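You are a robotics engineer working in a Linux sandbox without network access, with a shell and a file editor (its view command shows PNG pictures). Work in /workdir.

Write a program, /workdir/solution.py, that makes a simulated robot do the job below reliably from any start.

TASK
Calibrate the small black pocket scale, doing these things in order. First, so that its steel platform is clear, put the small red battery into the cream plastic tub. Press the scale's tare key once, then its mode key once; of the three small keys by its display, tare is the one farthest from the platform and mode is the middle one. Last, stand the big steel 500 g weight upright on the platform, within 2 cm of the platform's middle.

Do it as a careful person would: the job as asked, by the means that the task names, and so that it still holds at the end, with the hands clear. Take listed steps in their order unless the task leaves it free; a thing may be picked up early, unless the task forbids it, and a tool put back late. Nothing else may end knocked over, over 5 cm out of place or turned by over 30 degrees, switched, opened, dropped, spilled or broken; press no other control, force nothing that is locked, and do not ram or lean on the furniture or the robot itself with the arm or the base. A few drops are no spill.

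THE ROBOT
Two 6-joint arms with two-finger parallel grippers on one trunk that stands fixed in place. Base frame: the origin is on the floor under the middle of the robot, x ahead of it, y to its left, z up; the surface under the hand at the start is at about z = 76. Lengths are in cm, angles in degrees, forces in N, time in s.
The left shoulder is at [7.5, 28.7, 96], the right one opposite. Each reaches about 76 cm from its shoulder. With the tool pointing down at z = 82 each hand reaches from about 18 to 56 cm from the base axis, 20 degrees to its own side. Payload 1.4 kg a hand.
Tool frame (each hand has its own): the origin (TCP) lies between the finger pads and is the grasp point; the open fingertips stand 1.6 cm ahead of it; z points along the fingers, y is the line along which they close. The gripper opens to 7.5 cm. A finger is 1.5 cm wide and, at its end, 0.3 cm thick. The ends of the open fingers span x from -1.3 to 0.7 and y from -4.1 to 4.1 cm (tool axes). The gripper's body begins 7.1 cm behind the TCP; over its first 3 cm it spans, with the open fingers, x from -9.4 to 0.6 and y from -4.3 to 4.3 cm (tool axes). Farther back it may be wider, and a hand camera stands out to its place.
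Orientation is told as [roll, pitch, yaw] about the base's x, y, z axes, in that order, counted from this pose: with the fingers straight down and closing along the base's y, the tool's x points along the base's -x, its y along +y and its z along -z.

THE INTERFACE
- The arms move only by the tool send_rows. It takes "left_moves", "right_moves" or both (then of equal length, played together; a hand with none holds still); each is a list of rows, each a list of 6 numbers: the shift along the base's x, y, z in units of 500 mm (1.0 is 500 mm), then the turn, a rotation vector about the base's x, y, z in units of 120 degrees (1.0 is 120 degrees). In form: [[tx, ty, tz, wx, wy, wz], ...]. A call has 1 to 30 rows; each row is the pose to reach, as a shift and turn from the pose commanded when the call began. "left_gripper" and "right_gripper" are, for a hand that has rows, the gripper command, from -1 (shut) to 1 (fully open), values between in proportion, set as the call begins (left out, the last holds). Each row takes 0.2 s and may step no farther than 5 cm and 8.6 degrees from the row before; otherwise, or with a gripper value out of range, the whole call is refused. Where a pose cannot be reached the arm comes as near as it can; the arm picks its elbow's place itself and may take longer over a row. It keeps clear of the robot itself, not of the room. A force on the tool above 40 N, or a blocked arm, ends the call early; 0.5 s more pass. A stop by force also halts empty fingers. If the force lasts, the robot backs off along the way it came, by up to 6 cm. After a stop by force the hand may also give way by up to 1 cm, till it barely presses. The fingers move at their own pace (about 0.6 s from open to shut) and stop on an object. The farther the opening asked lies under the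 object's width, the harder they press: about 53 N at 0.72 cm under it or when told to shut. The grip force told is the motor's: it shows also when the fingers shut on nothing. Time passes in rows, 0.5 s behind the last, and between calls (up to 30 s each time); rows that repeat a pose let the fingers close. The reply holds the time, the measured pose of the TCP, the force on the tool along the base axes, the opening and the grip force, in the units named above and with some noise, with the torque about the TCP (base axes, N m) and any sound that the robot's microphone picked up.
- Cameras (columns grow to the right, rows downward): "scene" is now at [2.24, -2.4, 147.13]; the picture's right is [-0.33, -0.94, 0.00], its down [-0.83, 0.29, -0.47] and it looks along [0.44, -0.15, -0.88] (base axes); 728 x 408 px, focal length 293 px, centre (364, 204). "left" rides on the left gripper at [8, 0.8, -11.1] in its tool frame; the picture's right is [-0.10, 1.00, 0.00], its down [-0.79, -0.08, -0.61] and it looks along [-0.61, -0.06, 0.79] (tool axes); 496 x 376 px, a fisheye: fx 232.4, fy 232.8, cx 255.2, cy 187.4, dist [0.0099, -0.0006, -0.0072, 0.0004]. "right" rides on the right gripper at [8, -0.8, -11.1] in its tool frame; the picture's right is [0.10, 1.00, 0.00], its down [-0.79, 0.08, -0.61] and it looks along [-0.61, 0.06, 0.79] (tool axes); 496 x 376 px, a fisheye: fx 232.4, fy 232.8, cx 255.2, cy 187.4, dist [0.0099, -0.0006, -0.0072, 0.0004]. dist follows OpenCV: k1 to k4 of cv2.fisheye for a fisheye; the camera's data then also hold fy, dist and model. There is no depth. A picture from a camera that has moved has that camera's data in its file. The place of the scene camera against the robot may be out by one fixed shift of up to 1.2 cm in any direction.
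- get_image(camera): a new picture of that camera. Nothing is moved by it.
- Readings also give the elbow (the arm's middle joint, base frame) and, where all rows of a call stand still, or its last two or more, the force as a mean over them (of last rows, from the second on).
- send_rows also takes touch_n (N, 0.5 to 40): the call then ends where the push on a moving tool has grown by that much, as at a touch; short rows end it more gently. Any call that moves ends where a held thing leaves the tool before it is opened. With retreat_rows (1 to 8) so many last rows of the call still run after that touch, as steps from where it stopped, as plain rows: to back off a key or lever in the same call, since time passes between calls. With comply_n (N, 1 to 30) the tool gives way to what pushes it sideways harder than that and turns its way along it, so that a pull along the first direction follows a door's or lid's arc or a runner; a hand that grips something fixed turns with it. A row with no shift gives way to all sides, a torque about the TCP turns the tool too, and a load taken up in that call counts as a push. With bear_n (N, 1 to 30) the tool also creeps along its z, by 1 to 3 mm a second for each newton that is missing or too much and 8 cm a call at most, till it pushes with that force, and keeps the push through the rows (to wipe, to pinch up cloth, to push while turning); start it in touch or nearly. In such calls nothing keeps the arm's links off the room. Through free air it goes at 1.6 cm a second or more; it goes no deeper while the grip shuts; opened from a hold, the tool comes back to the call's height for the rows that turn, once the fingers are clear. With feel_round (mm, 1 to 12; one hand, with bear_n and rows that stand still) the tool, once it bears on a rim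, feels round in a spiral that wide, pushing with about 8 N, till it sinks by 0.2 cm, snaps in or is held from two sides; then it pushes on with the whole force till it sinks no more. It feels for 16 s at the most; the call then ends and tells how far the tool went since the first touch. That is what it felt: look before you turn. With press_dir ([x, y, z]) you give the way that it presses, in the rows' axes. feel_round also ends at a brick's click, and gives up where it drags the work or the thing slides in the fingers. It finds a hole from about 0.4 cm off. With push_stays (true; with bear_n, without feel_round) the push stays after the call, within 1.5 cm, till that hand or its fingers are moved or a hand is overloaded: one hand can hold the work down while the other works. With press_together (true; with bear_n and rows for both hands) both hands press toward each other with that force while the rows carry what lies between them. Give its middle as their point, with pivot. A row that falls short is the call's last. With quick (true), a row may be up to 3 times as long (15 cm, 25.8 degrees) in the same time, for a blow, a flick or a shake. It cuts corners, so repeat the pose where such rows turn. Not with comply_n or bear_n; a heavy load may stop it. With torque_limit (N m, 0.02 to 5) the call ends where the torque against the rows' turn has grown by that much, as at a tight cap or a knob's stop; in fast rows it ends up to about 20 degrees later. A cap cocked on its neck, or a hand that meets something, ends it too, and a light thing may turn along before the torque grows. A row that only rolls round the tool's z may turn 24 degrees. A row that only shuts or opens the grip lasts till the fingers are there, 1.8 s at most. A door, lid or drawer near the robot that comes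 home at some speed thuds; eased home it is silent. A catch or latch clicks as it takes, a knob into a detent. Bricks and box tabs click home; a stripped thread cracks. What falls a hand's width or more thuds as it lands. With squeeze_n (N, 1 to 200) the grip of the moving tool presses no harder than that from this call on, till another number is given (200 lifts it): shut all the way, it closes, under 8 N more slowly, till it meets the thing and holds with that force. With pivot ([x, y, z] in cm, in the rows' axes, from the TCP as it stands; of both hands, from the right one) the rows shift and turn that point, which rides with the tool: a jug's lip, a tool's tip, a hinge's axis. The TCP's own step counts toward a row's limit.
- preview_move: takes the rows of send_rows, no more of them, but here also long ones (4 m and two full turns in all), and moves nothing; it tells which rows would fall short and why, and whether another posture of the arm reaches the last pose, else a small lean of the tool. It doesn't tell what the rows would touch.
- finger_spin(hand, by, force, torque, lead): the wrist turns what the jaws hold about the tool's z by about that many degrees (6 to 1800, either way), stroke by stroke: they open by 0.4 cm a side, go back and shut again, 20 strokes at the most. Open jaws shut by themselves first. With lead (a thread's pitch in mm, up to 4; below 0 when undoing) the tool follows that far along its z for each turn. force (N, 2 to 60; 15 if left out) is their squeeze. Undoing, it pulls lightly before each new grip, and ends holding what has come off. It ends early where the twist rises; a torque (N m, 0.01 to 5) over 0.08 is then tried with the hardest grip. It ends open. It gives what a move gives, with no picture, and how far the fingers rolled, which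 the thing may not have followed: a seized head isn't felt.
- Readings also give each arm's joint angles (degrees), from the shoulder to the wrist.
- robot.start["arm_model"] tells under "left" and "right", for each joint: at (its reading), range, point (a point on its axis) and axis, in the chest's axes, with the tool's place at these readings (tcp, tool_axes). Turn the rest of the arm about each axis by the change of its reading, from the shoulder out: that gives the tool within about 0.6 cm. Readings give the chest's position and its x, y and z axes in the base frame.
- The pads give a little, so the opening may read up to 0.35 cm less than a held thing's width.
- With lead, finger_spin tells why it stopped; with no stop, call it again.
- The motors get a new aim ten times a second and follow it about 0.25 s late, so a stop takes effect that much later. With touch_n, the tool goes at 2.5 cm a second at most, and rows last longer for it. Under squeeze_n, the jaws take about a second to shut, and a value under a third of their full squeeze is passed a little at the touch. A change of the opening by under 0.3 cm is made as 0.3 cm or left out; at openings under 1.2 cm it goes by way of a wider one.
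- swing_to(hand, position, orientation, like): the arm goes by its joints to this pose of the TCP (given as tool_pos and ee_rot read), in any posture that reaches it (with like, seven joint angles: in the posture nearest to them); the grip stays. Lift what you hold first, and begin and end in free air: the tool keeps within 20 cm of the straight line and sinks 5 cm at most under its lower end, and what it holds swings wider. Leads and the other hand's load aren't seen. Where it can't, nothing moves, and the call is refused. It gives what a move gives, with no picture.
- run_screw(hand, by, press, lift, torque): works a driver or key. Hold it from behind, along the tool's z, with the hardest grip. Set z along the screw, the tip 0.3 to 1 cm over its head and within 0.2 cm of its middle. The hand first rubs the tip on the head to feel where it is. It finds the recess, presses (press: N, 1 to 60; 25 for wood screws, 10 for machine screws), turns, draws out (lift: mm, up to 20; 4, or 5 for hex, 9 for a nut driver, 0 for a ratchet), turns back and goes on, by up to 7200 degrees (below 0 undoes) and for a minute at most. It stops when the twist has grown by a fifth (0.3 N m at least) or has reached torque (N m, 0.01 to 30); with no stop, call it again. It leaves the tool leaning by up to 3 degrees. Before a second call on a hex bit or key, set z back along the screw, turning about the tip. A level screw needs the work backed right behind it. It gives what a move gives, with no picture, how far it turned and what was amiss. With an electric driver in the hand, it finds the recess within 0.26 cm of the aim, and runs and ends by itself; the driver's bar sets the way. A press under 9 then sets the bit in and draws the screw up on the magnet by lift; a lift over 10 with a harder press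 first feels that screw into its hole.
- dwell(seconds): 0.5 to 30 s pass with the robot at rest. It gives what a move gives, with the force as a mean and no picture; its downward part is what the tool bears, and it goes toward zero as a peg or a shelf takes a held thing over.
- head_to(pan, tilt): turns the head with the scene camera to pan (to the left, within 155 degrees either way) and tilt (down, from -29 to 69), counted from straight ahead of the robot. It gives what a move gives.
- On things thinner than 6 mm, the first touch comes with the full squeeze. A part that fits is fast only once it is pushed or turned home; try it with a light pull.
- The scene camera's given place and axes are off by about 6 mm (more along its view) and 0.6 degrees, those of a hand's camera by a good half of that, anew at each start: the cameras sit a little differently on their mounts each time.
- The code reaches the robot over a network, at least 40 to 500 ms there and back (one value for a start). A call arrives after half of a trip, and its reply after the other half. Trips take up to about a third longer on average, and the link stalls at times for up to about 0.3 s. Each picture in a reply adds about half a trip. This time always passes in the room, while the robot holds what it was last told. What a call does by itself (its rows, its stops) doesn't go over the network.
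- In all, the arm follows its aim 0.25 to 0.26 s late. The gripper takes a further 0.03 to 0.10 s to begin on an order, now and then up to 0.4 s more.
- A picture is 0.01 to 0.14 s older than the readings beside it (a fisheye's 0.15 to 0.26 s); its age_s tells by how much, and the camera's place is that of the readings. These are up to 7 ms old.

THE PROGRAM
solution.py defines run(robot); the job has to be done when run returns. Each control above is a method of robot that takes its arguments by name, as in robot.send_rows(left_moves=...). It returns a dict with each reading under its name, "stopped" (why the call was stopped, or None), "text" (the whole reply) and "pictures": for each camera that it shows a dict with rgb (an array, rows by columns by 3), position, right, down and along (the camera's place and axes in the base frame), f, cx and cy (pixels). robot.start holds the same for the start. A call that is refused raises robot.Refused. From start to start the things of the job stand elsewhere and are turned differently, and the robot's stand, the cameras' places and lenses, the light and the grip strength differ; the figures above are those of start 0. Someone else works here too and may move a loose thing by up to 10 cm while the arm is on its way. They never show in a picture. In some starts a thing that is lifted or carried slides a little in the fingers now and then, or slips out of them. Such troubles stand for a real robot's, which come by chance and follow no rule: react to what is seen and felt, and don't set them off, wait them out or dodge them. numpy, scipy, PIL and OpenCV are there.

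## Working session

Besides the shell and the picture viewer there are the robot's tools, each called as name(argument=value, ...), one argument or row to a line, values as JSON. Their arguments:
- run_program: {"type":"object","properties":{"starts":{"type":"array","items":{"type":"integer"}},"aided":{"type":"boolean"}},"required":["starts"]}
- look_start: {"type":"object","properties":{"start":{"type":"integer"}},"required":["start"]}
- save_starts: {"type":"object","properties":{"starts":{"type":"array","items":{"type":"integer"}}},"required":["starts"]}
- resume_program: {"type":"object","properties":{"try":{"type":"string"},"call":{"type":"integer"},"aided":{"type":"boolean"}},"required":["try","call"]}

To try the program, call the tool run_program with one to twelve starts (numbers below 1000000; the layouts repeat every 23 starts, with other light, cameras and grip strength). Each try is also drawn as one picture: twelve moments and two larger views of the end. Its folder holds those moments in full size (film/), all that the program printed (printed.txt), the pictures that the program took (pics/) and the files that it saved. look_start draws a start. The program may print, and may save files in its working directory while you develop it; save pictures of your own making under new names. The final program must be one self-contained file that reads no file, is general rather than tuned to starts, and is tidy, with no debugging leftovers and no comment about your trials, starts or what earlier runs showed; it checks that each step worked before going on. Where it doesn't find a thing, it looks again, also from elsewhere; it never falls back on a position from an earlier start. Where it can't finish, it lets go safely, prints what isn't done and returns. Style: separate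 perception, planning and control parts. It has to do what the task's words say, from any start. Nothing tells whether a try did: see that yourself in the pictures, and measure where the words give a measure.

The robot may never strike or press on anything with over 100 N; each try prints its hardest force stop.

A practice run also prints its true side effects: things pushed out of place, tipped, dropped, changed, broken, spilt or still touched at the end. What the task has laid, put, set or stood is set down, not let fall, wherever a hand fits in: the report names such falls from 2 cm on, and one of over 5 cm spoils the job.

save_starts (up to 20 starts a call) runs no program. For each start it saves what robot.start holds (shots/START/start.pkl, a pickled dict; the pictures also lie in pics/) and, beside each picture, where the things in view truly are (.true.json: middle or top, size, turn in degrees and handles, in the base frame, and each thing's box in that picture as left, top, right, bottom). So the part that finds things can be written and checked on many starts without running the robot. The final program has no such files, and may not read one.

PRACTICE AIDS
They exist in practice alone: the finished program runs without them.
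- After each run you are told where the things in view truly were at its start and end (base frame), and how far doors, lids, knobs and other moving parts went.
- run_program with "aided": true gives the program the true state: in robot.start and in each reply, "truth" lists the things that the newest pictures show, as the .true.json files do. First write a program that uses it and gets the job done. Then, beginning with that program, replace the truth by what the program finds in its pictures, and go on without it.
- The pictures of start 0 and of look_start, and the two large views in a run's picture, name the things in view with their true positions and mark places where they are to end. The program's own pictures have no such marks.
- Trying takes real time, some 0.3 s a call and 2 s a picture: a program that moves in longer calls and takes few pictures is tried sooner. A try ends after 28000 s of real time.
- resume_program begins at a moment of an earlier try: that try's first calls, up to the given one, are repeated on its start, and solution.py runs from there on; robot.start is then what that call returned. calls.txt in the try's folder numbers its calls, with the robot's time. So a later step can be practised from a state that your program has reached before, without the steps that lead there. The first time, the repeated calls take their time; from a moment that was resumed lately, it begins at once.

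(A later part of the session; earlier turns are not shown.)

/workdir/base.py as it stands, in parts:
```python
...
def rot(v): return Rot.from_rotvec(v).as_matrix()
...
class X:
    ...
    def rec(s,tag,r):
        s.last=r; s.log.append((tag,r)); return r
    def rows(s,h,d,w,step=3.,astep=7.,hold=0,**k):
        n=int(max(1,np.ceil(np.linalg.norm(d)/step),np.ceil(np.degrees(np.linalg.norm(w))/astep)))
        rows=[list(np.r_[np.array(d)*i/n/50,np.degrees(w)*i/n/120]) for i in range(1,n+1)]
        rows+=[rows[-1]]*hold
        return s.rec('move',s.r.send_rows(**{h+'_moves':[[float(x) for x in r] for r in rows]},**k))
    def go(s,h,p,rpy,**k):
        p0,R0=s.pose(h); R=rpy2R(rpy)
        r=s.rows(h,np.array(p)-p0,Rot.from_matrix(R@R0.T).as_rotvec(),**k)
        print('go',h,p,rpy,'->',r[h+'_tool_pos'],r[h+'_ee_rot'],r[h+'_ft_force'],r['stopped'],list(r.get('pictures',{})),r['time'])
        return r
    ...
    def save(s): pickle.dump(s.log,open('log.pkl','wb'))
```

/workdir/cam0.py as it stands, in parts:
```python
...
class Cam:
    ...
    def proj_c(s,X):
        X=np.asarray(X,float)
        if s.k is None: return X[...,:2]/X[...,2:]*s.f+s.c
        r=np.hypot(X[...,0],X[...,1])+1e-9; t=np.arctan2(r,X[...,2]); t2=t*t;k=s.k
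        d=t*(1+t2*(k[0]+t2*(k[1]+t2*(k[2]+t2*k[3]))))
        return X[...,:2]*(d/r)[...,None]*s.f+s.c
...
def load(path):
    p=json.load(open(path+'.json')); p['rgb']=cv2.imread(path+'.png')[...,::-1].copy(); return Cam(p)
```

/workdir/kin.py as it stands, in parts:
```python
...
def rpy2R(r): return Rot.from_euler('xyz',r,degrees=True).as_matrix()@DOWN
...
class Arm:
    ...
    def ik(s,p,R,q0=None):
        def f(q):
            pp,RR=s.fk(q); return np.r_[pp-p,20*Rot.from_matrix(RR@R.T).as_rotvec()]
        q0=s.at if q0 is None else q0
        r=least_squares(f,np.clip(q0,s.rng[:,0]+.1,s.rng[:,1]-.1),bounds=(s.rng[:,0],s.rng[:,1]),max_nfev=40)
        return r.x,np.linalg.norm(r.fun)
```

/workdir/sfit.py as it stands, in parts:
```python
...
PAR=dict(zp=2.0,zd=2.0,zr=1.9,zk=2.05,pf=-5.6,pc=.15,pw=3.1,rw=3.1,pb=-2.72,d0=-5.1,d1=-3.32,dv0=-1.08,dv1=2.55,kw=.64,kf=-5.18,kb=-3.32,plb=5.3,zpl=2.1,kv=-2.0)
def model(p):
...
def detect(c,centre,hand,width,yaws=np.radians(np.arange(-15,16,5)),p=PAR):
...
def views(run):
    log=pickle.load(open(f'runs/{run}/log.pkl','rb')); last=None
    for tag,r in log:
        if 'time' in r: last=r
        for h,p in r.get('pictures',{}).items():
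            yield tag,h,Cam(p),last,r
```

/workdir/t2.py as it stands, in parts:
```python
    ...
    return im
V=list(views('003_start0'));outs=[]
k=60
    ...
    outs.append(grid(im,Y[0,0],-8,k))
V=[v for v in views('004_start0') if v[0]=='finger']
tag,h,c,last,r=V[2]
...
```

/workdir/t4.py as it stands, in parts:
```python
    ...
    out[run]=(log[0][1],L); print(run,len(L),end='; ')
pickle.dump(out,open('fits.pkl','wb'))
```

```bash
cd /workdir; cat > t6.py <<'E'
from sfit import *
import sfit
from scipy.sparse import lil_matrix
np.set_printoptions(precision=3,suppress=True,linewidth=200)
F=pickle.load(open('fits.pkl','rb'))
D=[d for st,L in F.values() for d in L if np.linalg.norm(d['f']['t'])<29]
for run in ['003_start0','004_start0']:
    for tag,h,c,last,r in views(run):
        if h=='right' and np.linalg.norm(c.pos-[38.5,-5,77])<27:
            f=detect(c,(38.5,-5),h,last[h+'_width']); D.append(dict(c=c,f=f,h=h,last=last))
print(len(D))
P,N,K=model(PAR)
# groups by edge
G=[]
for p,n,k in zip(P,N,K):
    G.append((k,'u' if abs(n[0])>.5 else 'v',int(np.sign(n[0] if abs(n[0])>.5 else n[1]))))
names=sorted(set(G)); g=np.array([names.index(x) for x in G]); ng=len(names)
N=N/np.linalg.norm(N,axis=1)[:,None]
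H=np.zeros((2*ng,2*ng));b=np.zeros(2*ng); allr=[]
for d in D:
    c=d['c'];f=d['f'];u=f['use'];n=f['n'][u];q=f['q'][u]
    def res(x,dP): return ((c.proj_c((P[u]+dP)@(rot(x[:3])@f['R']).T+f['t']+x[3:6])-q)*n).sum(1)-f['bloom']-x[6]
    r=res(np.zeros(7),0); Jx=np.array([(res(1e-4*e,0)-r)/1e-4 for e in np.eye(7)]).T
    Jn=(res(np.zeros(7),1e-3*N[u])-r)/1e-3; Jz=(res(np.zeros(7),np.array([0,0,1e-3]))-r)/1e-3
    J=np.zeros((len(r),2*ng)); J[np.arange(len(r)),g[u]]=Jn; J[np.arange(len(r)),ng+g[u]]=Jz
    w=1/(1+(r/.5)**2); A=Jx.T@(Jx*w[:,None])+np.diag([0,0,0,0,0,0,4]); B=Jx.T@(J*w[:,None])
    H+=J.T@(J*w[:,None])-B.T@np.linalg.solve(A,B); b+=J.T@(w*r)-B.T@np.linalg.solve(A,Jx.T@(w*r))
    e=np.full(len(P),np.nan); e[u]=r/Jn; allr.append(e)
x=-np.linalg.solve(H+np.eye(2*ng)*20,b); allr=np.array(allr)
for i,nm in enumerate(names):
    m=g==i; ax=0 if nm[1]=='u' else 1
    print(nm,'pos %.3f -> %.3f  z %.2f -> %.3f'%(P[m][:,ax].mean(),P[m][:,ax].mean()+x[i]*nm[2],P[m][0,2],P[m][0,2]+x[ng+i]),'spread %.3f'%np.nanstd(np.nanmedian(allr[:,m],1)), 'along',np.nanmedian(allr[:,m],0)[::3])
E
python3 t6.py 2>/dev/null
```

```text
98
(np.int64(0), 'u', 1) pos -5.552 -> -5.518  z 2.00 -> 2.079 spread 0.007 along [ 0.006  0.001 -0.008 -0.013 -0.012 -0.005  0.001  0.013]
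(np.int64(1), 'v', -1) pos 3.100 -> 3.018  z 2.00 -> 1.927 spread 0.013 along [-0.012 -0.008 -0.006 -0.005]
(np.int64(1), 'v', 1) pos -3.100 -> -3.042  z 2.00 -> 1.988 spread 0.010 along [-0.001 -0.002 -0.005 -0.008]
(np.int64(2), 'v', -1) pos 3.100 -> 3.025  z 1.90 -> 1.897 spread 0.011 along [ 0.008  0.009  0.007  0.007  0.001 -0.006 -0.002]
(np.int64(2), 'v', 1) pos -3.100 -> -3.045  z 1.90 -> 1.950 spread 0.010 along [ 0.    -0.     0.001  0.005  0.001  0.    -0.002]
(np.int64(3), 'u', -1) pos 5.300 -> 5.194  z 2.10 -> 2.070 spread 0.010 along [ 0.002 -0.005 -0.004  0.004  0.007  0.009]
(np.int64(4), 'u', -1) pos -5.100 -> -5.056  z 2.00 -> 2.014 spread 0.036 along [0.017 0.015 0.01  0.018 0.026]
(np.int64(4), 'u', 1) pos -3.320 -> -3.353  z 2.00 -> 2.041 spread 0.027 along [0.024 0.018 0.017 0.016 0.027]
(np.int64(4), 'v', -1) pos -1.080 -> -1.066  z 2.00 -> 1.975 spread 0.031 along [ 0.019 -0.004  0.058]
(np.int64(4), 'v', 1) pos 2.550 -> 2.496  z 2.00 -> 1.918 spread 0.030 along [ 0.004 -0.019  0.014]
(np.int64(5), 'u', -1) pos -5.180 -> -5.158  z 2.05 -> 2.056 spread 0.027 along [-0.019 -0.013]
(np.int64(5), 'u', 1) pos -3.320 -> -3.334  z 2.05 -> 2.104 spread 0.022 along [-0.005 -0.003]
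(np.int64(5), 'v', -1) pos -2.640 -> -2.605  z 2.05 -> 2.034 spread 0.048 along [-0.026]
(np.int64(5), 'v', 1) pos -1.360 -> -1.337  z 2.05 -> 1.996 spread 0.033 along [-0.001]
(np.int64(6), 'u', -1) pos -2.720 -> -2.750  z 2.00 -> 2.052 spread 0.027 along [-0.003 -0.007 -0.004  0.002  0.005  0.011]
```

```bash
cd /workdir
cat base.py > solution.py; cat >> solution.py <<'E'
def run(robot):
    x=X(robot)
    x.go('left',[26,32,101],[0,0,0])
    x.go('right',[40,-3,90],[0,-28,0],right_gripper=-1)
    x.log.append(('mark',x.last))
    def st(d,**k):
        r=x.rows('right',np.array(d,float),np.zeros(3),**k); x.log[-1]=(('step',d),r)
    for ax in range(3):
        for s in (1,-1,1):
            for i in range(6):
                d=[0,0,0]; d[ax]=s*.2; st(d)
    for i in range(8): st([0,0,-.2])
    for i in range(3): x.rec('dwell',robot.dwell(seconds=1))
    for i in range(6): st([.05,0,0])
    x.save()
E
sed -i "s/        print('go'.*$/        pass/" base.py solution.py
```

```text
(no output)
```

run_program(
  starts=[1],
  aided=true,
)

```text
start 1: the program ran to its end; ended at 78 s after 73 calls; force stops 0; side effects: none; picture: runs/006_start1/film.png
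truly, at the start (base frame, cm): battery middle [47.7, 2.0, 78.6], turned -158.0 degrees; spent battery tub middle [38.2, 10.9, 79.0], turned -72.0 degrees; calibration weight middle [44.0, -13.4, 79.3], turned -164.0 degrees; pocket scale platform top [44.9, 0.0, 78.1], turned -90.0 degrees; pocket scale middle [43.5, 0.0, 77.1], turned -90.0 degrees; weighing dish middle [55.5, 27.5, 77.1], turned -90.0 degrees; tester slider middle [54.4, -33.7, 77.7], slid to 0.0 (shut 0.0, open 2.0); battery tester middle [56.6, -37.0, 77.0], turned -90.0 degrees; small weighing dish middle [65.0, 27.5, 76.8], turned -90.0 degrees
truly, at the end (base frame, cm): battery middle [47.7, 2.0, 78.6], turned -158.0 degrees; spent battery tub middle [38.2, 10.9, 79.0], turned -72.0 degrees; tare key middle [38.6, -2.0, 78.0], slid to -0.0 (shut 0.0, open 0.1); mode key middle [39.3, -2.0, 78.0], slid to -0.0 (shut 0.0, open 0.1); calibration weight middle [44.0, -13.4, 79.3], turned -164.0 degrees; pocket scale platform top [44.9, 0.0, 78.1], turned -90.0 degrees; power key middle [39.9, -2.0, 78.0], slid to -0.0 (shut 0.0, open 0.1); pocket scale middle [43.5, 0.0, 77.1], turned -90.0 degrees; woven mat middle [68.0, -2.0, 76.1], its own corners [[51.5, 21.0, 76.1], [51.5, -25.0, 76.1], [84.5, -25.0, 76.1], [84.5, 21.0, 76.1]], 100% lying open; weighing dish middle [55.5, 27.5, 77.1], turned -90.0 degrees; tester slider middle [54.4, -33.7, 77.7], slid to 0.0 (shut 0.0, open 2.0); small weighing dish middle [65.0, 27.5, 76.8], turned -90.0 degrees; battery tester middle [56.6, -37.0, 77.0], turned -90.0 degrees; scale cover middle [78.5, 11.6, 76.6], turned -6.0 degrees; right work table drawer middle [59.2, -33.3, 66.2], slid to 0.0 (shut 0.0, open 66.1); teaspoon middle [60.0,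 47.0, 76.7], turned -82.0 degrees
truly, parts that move: tester slider slides from 0 (shut) to 20 (open) mm: 0 at the start, 0 to 0 on the way, 0 at the end; right work table drawer slides from 0 (shut) to 661 (open) mm: 0 at the start, 0 to 0 on the way, 0 at the end; tare key slides from 0 (shut) to 1 (open) mm: -0 at the start, -0 to -0 on the way, -0 at the end; mode key slides from 0 (shut) to 1 (open) mm: -0 at the start, -0 to -0 on the way, -0 at the end; power key slides from 0 (shut) to 1 (open) mm: -0 at the start, -0 to -0 on the way, -0 at the end
```

```bash
cd /workdir; cat > t7.py <<'E'
from kin import *
np.set_printoptions(precision=2,suppress=True,linewidth=200)
log=pickle.load(open('runs/006_start1/log.pkl','rb')); st=pickle.load(open('shots/1/start.pkl','rb')); a=Arm(st,'right')
c=np.zeros(3)
for tag,r in log:
    if tag=='mark': p0=np.array(r['right_tool_pos']); R0=rpy2R(r['right_ee_rot']); q0=a.ik(p0,R0)[0]; print(q0); continue
    if tag=='move': continue
    if tag!='dwell': c=c+tag[1]
    p=np.array(r['right_tool_pos']); q=a.ik(p,rpy2R(r['right_ee_rot']))[0]; qc=a.ik(p0+c,R0)[0]
    print(c.round(1),p-p0,'dq',(q-q0).round(1)[:5],'lag',(qc-q).round(1)[:5],np.round(r['right_ft_force']).astype(int))
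E
python3 t7.py | awk 'NR==1 || (NR>1 && NR<20) || NR>37'
```

```text
[ 41.71  24.52  92.07  41.24 107.89  38.31]
[0.2 0.  0. ] [ 0.05 -0.05 -0.08] dq [-0.1  0.2 -0.1  0.1  0. ] lag [-0.1  0.1 -0.3 -0.  -0.1] [-2 -2  1]
[0.4 0.  0. ] [ 0.11 -0.04 -0.27] dq [-0.1  0.5 -0.1 -0.1 -0. ] lag [-0.2  0.1 -0.8  0.3 -0.1] [-5 -4 -1]
[0.6 0.  0. ] [ 0.15 -0.12 -0.46] dq [-0.2  0.8 -0.2 -0.1 -0.1] lag [-0.3  0.2 -1.2  0.4 -0.2] [-3 -2  0]
[0.8 0.  0. ] [ 0.27 -0.21 -0.66] dq [-0.4  1.1 -0.2 -0.2 -0. ] lag [-0.3  0.1 -1.6  0.6 -0.3] [-4 -5  0]
[1. 0. 0.] [ 0.55 -0.07 -0.64] dq [-0.5  1.6 -0.9 -0.3 -0. ] lag [-0.4  0.  -1.4  0.7 -0.3] [-4 -3  0]
[1.2 0.  0. ] [ 0.84 -0.2  -0.59] dq [-0.9  1.8 -1.3 -0.2 -0. ] lag [-0.3  0.1 -1.4  0.7 -0.4] [-4 -2  0]
[1. 0. 0.] [ 0.85 -0.19 -0.58] dq [-0.8  1.8 -1.4 -0.1  0. ] lag [-0.1 -0.3 -0.9  0.5 -0.4] [-2 -2  0]
[0.8 0.  0. ] [ 0.78 -0.13 -0.57] dq [-0.8  1.7 -1.3 -0.2 -0. ] lag [ 0.  -0.5 -0.5  0.6 -0.2] [1 1 1]
[0.6 0.  0. ] [ 0.61 -0.17 -0.79] dq [-0.6  1.7 -0.7 -0.6  0. ] lag [ 0.1 -0.7 -0.7  0.8 -0.2] [2 1 0]
[0.4 0.  0. ] [ 0.48 -0.18 -0.94] dq [-0.5  1.7 -0.5 -0.6  0. ] lag [ 0.2 -1.1 -0.4  0.7 -0.2] [3 0 1]
[0.2 0.  0. ] [ 0.25 -0.14 -1.11] dq [-0.3  1.7 -0.1 -0.7  0. ] lag [ 0.1 -1.4 -0.4  0.7 -0.1] [4 3 1]
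[0. 0. 0.] [-0.02 -0.14 -1.36] dq [-0.1  1.7  0.4 -0.7  0. ] lag [ 0.1 -1.7 -0.4  0.7 -0. ] [4 3 0]
[0.2 0.  0. ] [-0.01 -0.14 -1.38] dq [-0.1  1.7  0.4 -0.8  0. ] lag [-0.1 -1.4 -0.9  0.8 -0.1] [-2 -3 -2]
[0.4 0.  0. ] [ 0.05 -0.17 -1.33] dq [-0.2  1.7  0.3 -0.6  0. ] lag [-0.2 -1.1 -1.2  0.8 -0.2] [-1 -1 -1]
[0.6 0.  0. ] [ 0.21 -0.12 -1.21] dq [-0.3  1.8 -0.  -0.6  0. ] lag [-0.3 -0.8 -1.3  0.9 -0.3] [-3 -1  0]
[0.8 0.  0. ] [ 0.4  -0.09 -1.06] dq [-0.4  1.7 -0.2 -0.8  0. ] lag [-0.4 -0.5 -1.6  1.1 -0.3] [-2 -2 -2]
[1. 0. 0.] [ 0.69 -0.04 -0.78] dq [-0.6  1.8 -0.9 -0.7 -0. ] lag [-0.3 -0.2 -1.4  1.1 -0.3] [-3 -3  1]
[1.2 0.  0. ] [ 0.92  0.   -0.7 ] dq [-0.7  2.  -1.3 -0.7 -0. ] lag [-0.4 -0.1 -1.4  1.2 -0.4] [-4 -3  0]
[1.2 1.2 0.2] [ 1.15  1.07 -0.58] dq [ 0.1  4.  -4.6  0.9  0. ] lag [ 0.1 -0.3 -1.3  1.3  0. ] [-3 -3 -1]
[1.2 1.2 0.4] [ 1.1   1.03 -0.55] dq [ 0.1  3.9 -4.6  1.1  0. ] lag [ 0.1 -0.4 -1.6  1.6  0. ] [-3 -4 -2]
[1.2 1.2 0.6] [ 1.    1.   -0.45] dq [ 0.1  3.9 -4.9  1.7  0.1] lag [ 0.  -0.4 -1.6  1.4 -0. ] [-4 -5 -2]
[1.2 1.2 0.8] [ 1.02  1.02 -0.28] dq [ 0.1  3.9 -5.3  2.1  0.1] lag [ 0.  -0.5 -1.6  1.4 -0. ] [-2 -2 -2]
[1.2 1.2 1. ] [ 1.03  1.03 -0.18] dq [ 0.1  3.9 -5.4  2.3  0. ] lag [ 0.  -0.5 -1.8  1.7  0. ] [-2 -1 -2]
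[1.2 1.2 1.2] [ 1.04  1.05 -0.01] dq [ 0.1  4.  -6.   2.9  0. ] lag [-0.  -0.7 -1.5  1.4  0. ] [-2 -2 -2]
[1.2 1.2 1. ] [ 1.04  1.06 -0.01] dq [ 0.1  4.  -6.   2.9  0. ] lag [-0.  -0.7 -1.2  1.   0. ] [-1 -2 -1]
[1.2 1.2 0.8] [ 1.08  1.05 -0.01] dq [ 0.1  3.9 -5.9  2.7  0.1] lag [ 0.  -0.5 -0.9  0.8 -0. ] [1 0 0]
[1.2 1.2 0.6] [1.16 1.16 0.02] dq [ 0.1  3.9 -5.9  2.4 -0. ] lag [ 0.  -0.4 -0.6  0.7  0.1] [0 0 1]
[1.2 1.2 0.4] [ 1.22  1.19 -0.07] dq [ 0.1  3.9 -5.6  1.9  0. ] lag [ 0.  -0.3 -0.5  0.8  0. ] [0 0 2]
[1.2 1.2 0.2] [ 1.17  1.15 -0.22] dq [ 0.1  3.8 -5.2  1.5  0. ] lag [ 0.  -0.2 -0.7  0.7  0. ] [1 1 1]
[1.2 1.2 0. ] [ 1.2  1.2 -0.4] dq [ 0.1  3.9 -4.9  1.   0.1] lag [-0.  -0.2 -0.6  0.8 -0. ] [-1 -2  1]
[1.2 1.2 0.2] [ 1.19  1.2  -0.39] dq [ 0.2  3.9 -4.9  1.   0.1] lag [-0.  -0.3 -1.   1.2 -0. ] [ 0 -1  1]
[1.2 1.2 0.4] [ 1.2   1.09 -0.35] dq [ 0.   3.9 -4.9  1.2  0. ] lag [ 0.1 -0.3 -1.2  1.4  0. ] [-3 -4 -4]
[1.2 1.2 0.6] [ 1.16  1.14 -0.21] dq [ 0.1  3.9 -5.4  1.8  0. ] lag [ 0.  -0.4 -1.1  1.3  0. ] [-2 -2 -1]
[1.2 1.2 0.8] [ 1.07  1.05 -0.23] dq [ 0.1  3.9 -5.3  2.   0. ] lag [ 0.  -0.5 -1.5  1.5  0. ] [-3 -3 -2]
[1.2 1.2 1. ] [ 1.09  1.03 -0.11] dq [ 0.1  3.9 -5.7  2.5  0. ] lag [ 0.1 -0.6 -1.5  1.4  0. ] [-2 -2 -1]
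[1.2 1.2 1.2] [1.04 1.06 0.04] dq [ 0.1  4.  -6.1  3.   0. ] lag [-0.  -0.7 -1.4  1.3  0. ] [-2 -2 -2]
[1.2 1.2 1. ] [1.06 1.04 0.04] dq [ 0.1  4.  -6.2  3.   0.1] lag [ 0.  -0.6 -1.1  0.9 -0. ] [-1 -1  0]
[1.2 1.2 0.8] [1.07 1.07 0.04] dq [ 0.1  3.9 -6.   2.8  0.1] lag [-0.  -0.5 -0.8  0.7 -0. ] [0 1 0]
[1.2 1.2 0.6] [1.14 1.17 0.04] dq [ 0.2  3.9 -6.   2.5  0.1] lag [-0.  -0.5 -0.5  0.5 -0. ] [2 3 2]
[1.2 1.2 0.4] [ 1.14  1.19 -0.08] dq [ 0.2  3.9 -5.7  2.1  0.1] lag [-0.1 -0.3 -0.5  0.6 -0. ] [3 3 3]
[1.2 1.2 0.2] [ 1.19  1.26 -0.14] dq [ 0.2  4.  -5.7  1.9  0.1] lag [-0.1 -0.4 -0.2  0.4 -0.1] [ 0 -1  2]
[1.2 1.2 0. ] [ 1.12  1.15 -0.39] dq [ 0.2  3.8 -4.8  1.2  0.1] lag [-0.  -0.1 -0.7  0.6 -0. ] [1 1 2]
[ 1.2  1.2 -0.2] [ 1.15  1.21 -0.59] dq [ 0.2  4.  -4.5  0.6  0.1] lag [-0.1 -0.1 -0.7  0.8 -0. ] [1 0 2]
[ 1.2  1.2 -0.4] [ 1.14  1.21 -0.7 ] dq [ 0.2  4.  -4.3  0.4  0.1] lag [-0.1 -0.1 -0.6  0.6 -0. ] [1 0 2]
[ 1.2  1.2 -0.4] [ 1.14  1.21 -0.71] dq [ 0.2  4.  -4.3  0.3  0.1] lag [-0.1 -0.1 -0.6  0.6 -0. ] [1 0 1]
[ 1.2  1.2 -0.4] [ 1.13  1.21 -0.72] dq [ 0.2  4.  -4.2  0.3  0.1] lag [-0.1 -0.1 -0.6  0.7 -0. ] [0 0 2]
[ 1.2  1.2 -0.4] [ 1.12  1.2  -0.74] dq [ 0.2  4.  -4.2  0.3  0.1] lag [-0.1 -0.1 -0.7  0.7 -0. ] [ 0 -1  2]
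[ 1.2  1.2 -0.4] [ 1.17  1.18 -0.79] dq [ 0.2  4.  -4.1  0.2  0.1] lag [-0.1 -0.1 -0.8  0.8 -0. ] [0 0 1]
[ 1.3  1.2 -0.4] [ 1.15  1.17 -0.94] dq [ 0.2  4.3 -4.3  0.3  0.1] lag [-0.1 -0.2 -0.8  0.7 -0.1] [-3 -3  0]
[ 1.4  1.2 -0.4] [ 1.15  1.17 -0.94] dq [ 0.2  4.3 -4.3  0.3  0.1] lag [-0.2 -0.2 -0.9  0.7 -0.1] [-1 -2  1]
[ 1.4  1.2 -0.4] [ 1.19  1.12 -0.94] dq [ 0.1  4.3 -4.3  0.3  0.1] lag [-0.1 -0.1 -1.1  0.8 -0.1] [ 0 -1  1]
[ 1.5  1.2 -0.4] [ 1.18  1.14 -0.94] dq [ 0.1  4.3 -4.3  0.3  0.1] lag [-0.2 -0.  -1.2  0.8 -0.1] [-2 -2  0]
[ 1.5  1.2 -0.4] [ 1.21  1.12 -1.  ] dq [ 0.1  4.4 -4.2  0.2  0.1] lag [-0.2  0.  -1.4  1.  -0.1] [-4 -3  0]
```

```bash
cd /workdir; ls; wc -l *.py; cat base.py kin.py cam0.py
```

```text
base.py
cam0.py
finger.pkl
fits.pkl
kin.py
lst.py
mont.py
pics
runs
sfit.py
shots
solution.py
start0
t1.py
t2.py
t3.py
t4.py
t5.py
t6.py
t7.py
v
   25 base.py
   30 cam0.py
   27 kin.py
   13 lst.py
   16 mont.py
  126 sfit.py
   40 solution.py
   14 t1.py
   24 t2.py
   57 t3.py
   15 t4.py
   12 t5.py
   32 t6.py
   10 t7.py
  441 total
import numpy as np, pickle, cv2
from scipy.spatial.transform import Rotation as Rot
DOWN=np.diag([-1.,1,-1])
def rot(v): return Rot.from_rotvec(v).as_matrix()
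def rpy2R(r): return Rot.from_euler('xyz',r,degrees=True).as_matrix()@DOWN
def R2rpy(R): return Rot.from_matrix(R@DOWN).as_euler('xyz',degrees=True)
class X:
    def __init__(s,robot):
        s.r=robot; s.last=robot.start; s.log=[]
    def pose(s,h): return np.array(s.last[h+'_tool_pos']),rpy2R(s.last[h+'_ee_rot'])
    def rec(s,tag,r):
        s.last=r; s.log.append((tag,r)); return r
    def rows(s,h,d,w,step=3.,astep=7.,hold=0,**k):
        n=int(max(1,np.ceil(np.linalg.norm(d)/step),np.ceil(np.degrees(np.linalg.norm(w))/astep)))
        rows=[list(np.r_[np.array(d)*i/n/50,np.degrees(w)*i/n/120]) for i in range(1,n+1)]
        rows+=[rows[-1]]*hold
        return s.rec('move',s.r.send_rows(**{h+'_moves':[[float(x) for x in r] for r in rows]},**k))
    def go(s,h,p,rpy,**k):
        p0,R0=s.pose(h); R=rpy2R(rpy)
        r=s.rows(h,np.array(p)-p0,Rot.from_matrix(R@R0.T).as_rotvec(),**k)
        pass
        return r
    def img(s,c,tag='img'):
        r=s.r.get_image(camera=c); s.log.append((tag,r)); return r
    def save(s): pickle.dump(s.log,open('log.pkl','wb'))
import numpy as np, pickle
from scipy.spatial.transform import Rotation as Rot
from scipy.optimize import least_squares
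DOWN=np.diag([-1.,1,-1])
def rot(v): return Rot.from_rotvec(v).as_matrix()
def rpy2R(r): return Rot.from_euler('xyz',r,degrees=True).as_matrix()@DOWN
def R2rpy(R): return Rot.from_matrix(R@DOWN).as_euler('xyz',degrees=True)
class Arm:
    def __init__(s,st,hand):
        m=st['arm_model'][hand]
        s.idx=[0,1,3,4,5,6]
        s.at=np.array(m['at'])[s.idx]; s.rng=np.array(m['range'])[s.idx]
        s.pt=np.array(m['point'])[s.idx]+st['chest position']; s.ax=np.array(m['axis'])[s.idx]
        s.ax/=np.linalg.norm(s.ax,axis=1)[:,None]
        s.tcp=np.array(m['tcp'])+st['chest position']; s.R=np.array(m['tool_axes']).T
    def fk(s,q):
        R=np.eye(3);t=np.zeros(3)
        for i in range(6):
            r=rot(s.ax[i]*np.radians(q[i]-s.at[i]))
            t=t+R@(s.pt[i]-r@s.pt[i]); R=R@r
        return R@s.tcp+t,R@s.R
    def ik(s,p,R,q0=None):
        def f(q):
            pp,RR=s.fk(q); return np.r_[pp-p,20*Rot.from_matrix(RR@R.T).as_rotvec()]
        q0=s.at if q0 is None else q0
        r=least_squares(f,np.clip(q0,s.rng[:,0]+.1,s.rng[:,1]-.1),bounds=(s.rng[:,0],s.rng[:,1]),max_nfev=40)
        return r.x,np.linalg.norm(r.fun)
import numpy as np, cv2, pickle, json
from scipy.spatial.transform import Rotation as Rot
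from scipy.optimize import least_squares
from base import rot,rpy2R,R2rpy
class Cam:
    def __init__(s,p):
        s.rgb=p['rgb']; s.pos=np.array(p['position'],float)
        R=np.array([p['right'],p['down'],p['along']],float).T
        u,_,v=np.linalg.svd(R); s.R=u@v
        s.f=np.array([p['f'],p.get('fy',p['f'])]); s.c=np.array([p['cx'],p['cy']]); s.k=p.get('dist')
    def proj_c(s,X):
        X=np.asarray(X,float)
        if s.k is None: return X[...,:2]/X[...,2:]*s.f+s.c
        r=np.hypot(X[...,0],X[...,1])+1e-9; t=np.arctan2(r,X[...,2]); t2=t*t;k=s.k
        d=t*(1+t2*(k[0]+t2*(k[1]+t2*(k[2]+t2*k[3]))))
        return X[...,:2]*(d/r)[...,None]*s.f+s.c
    def proj(s,P): return s.proj_c((np.asarray(P,float)-s.pos)@s.R)
    def ray_c(s,uv):
        m=(np.asarray(uv,float)-s.c)/s.f
        if s.k is None:
            v=np.concatenate([m,np.ones_like(m[...,:1])],-1); return v/np.linalg.norm(v,axis=-1,keepdims=True)
        d=np.linalg.norm(m,axis=-1)+1e-9;t=d.copy();k=s.k
        for _ in range(6):
            t2=t*t; t=d/(1+t2*(k[0]+t2*(k[1]+t2*(k[2]+t2*k[3]))))
        return np.concatenate([m*(np.sin(t)/d)[...,None],np.cos(t)[...,None]],-1)
    def ray(s,uv): return s.ray_c(uv)@s.R.T
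    def hit(s,uv,z):
        r=s.ray(uv); return s.pos+r*((z-s.pos[2])/r[...,2])[...,None]
def load(path):
    p=json.load(open(path+'.json')); p['rgb']=cv2.imread(path+'.png')[...,::-1].copy(); return Cam(p)
```

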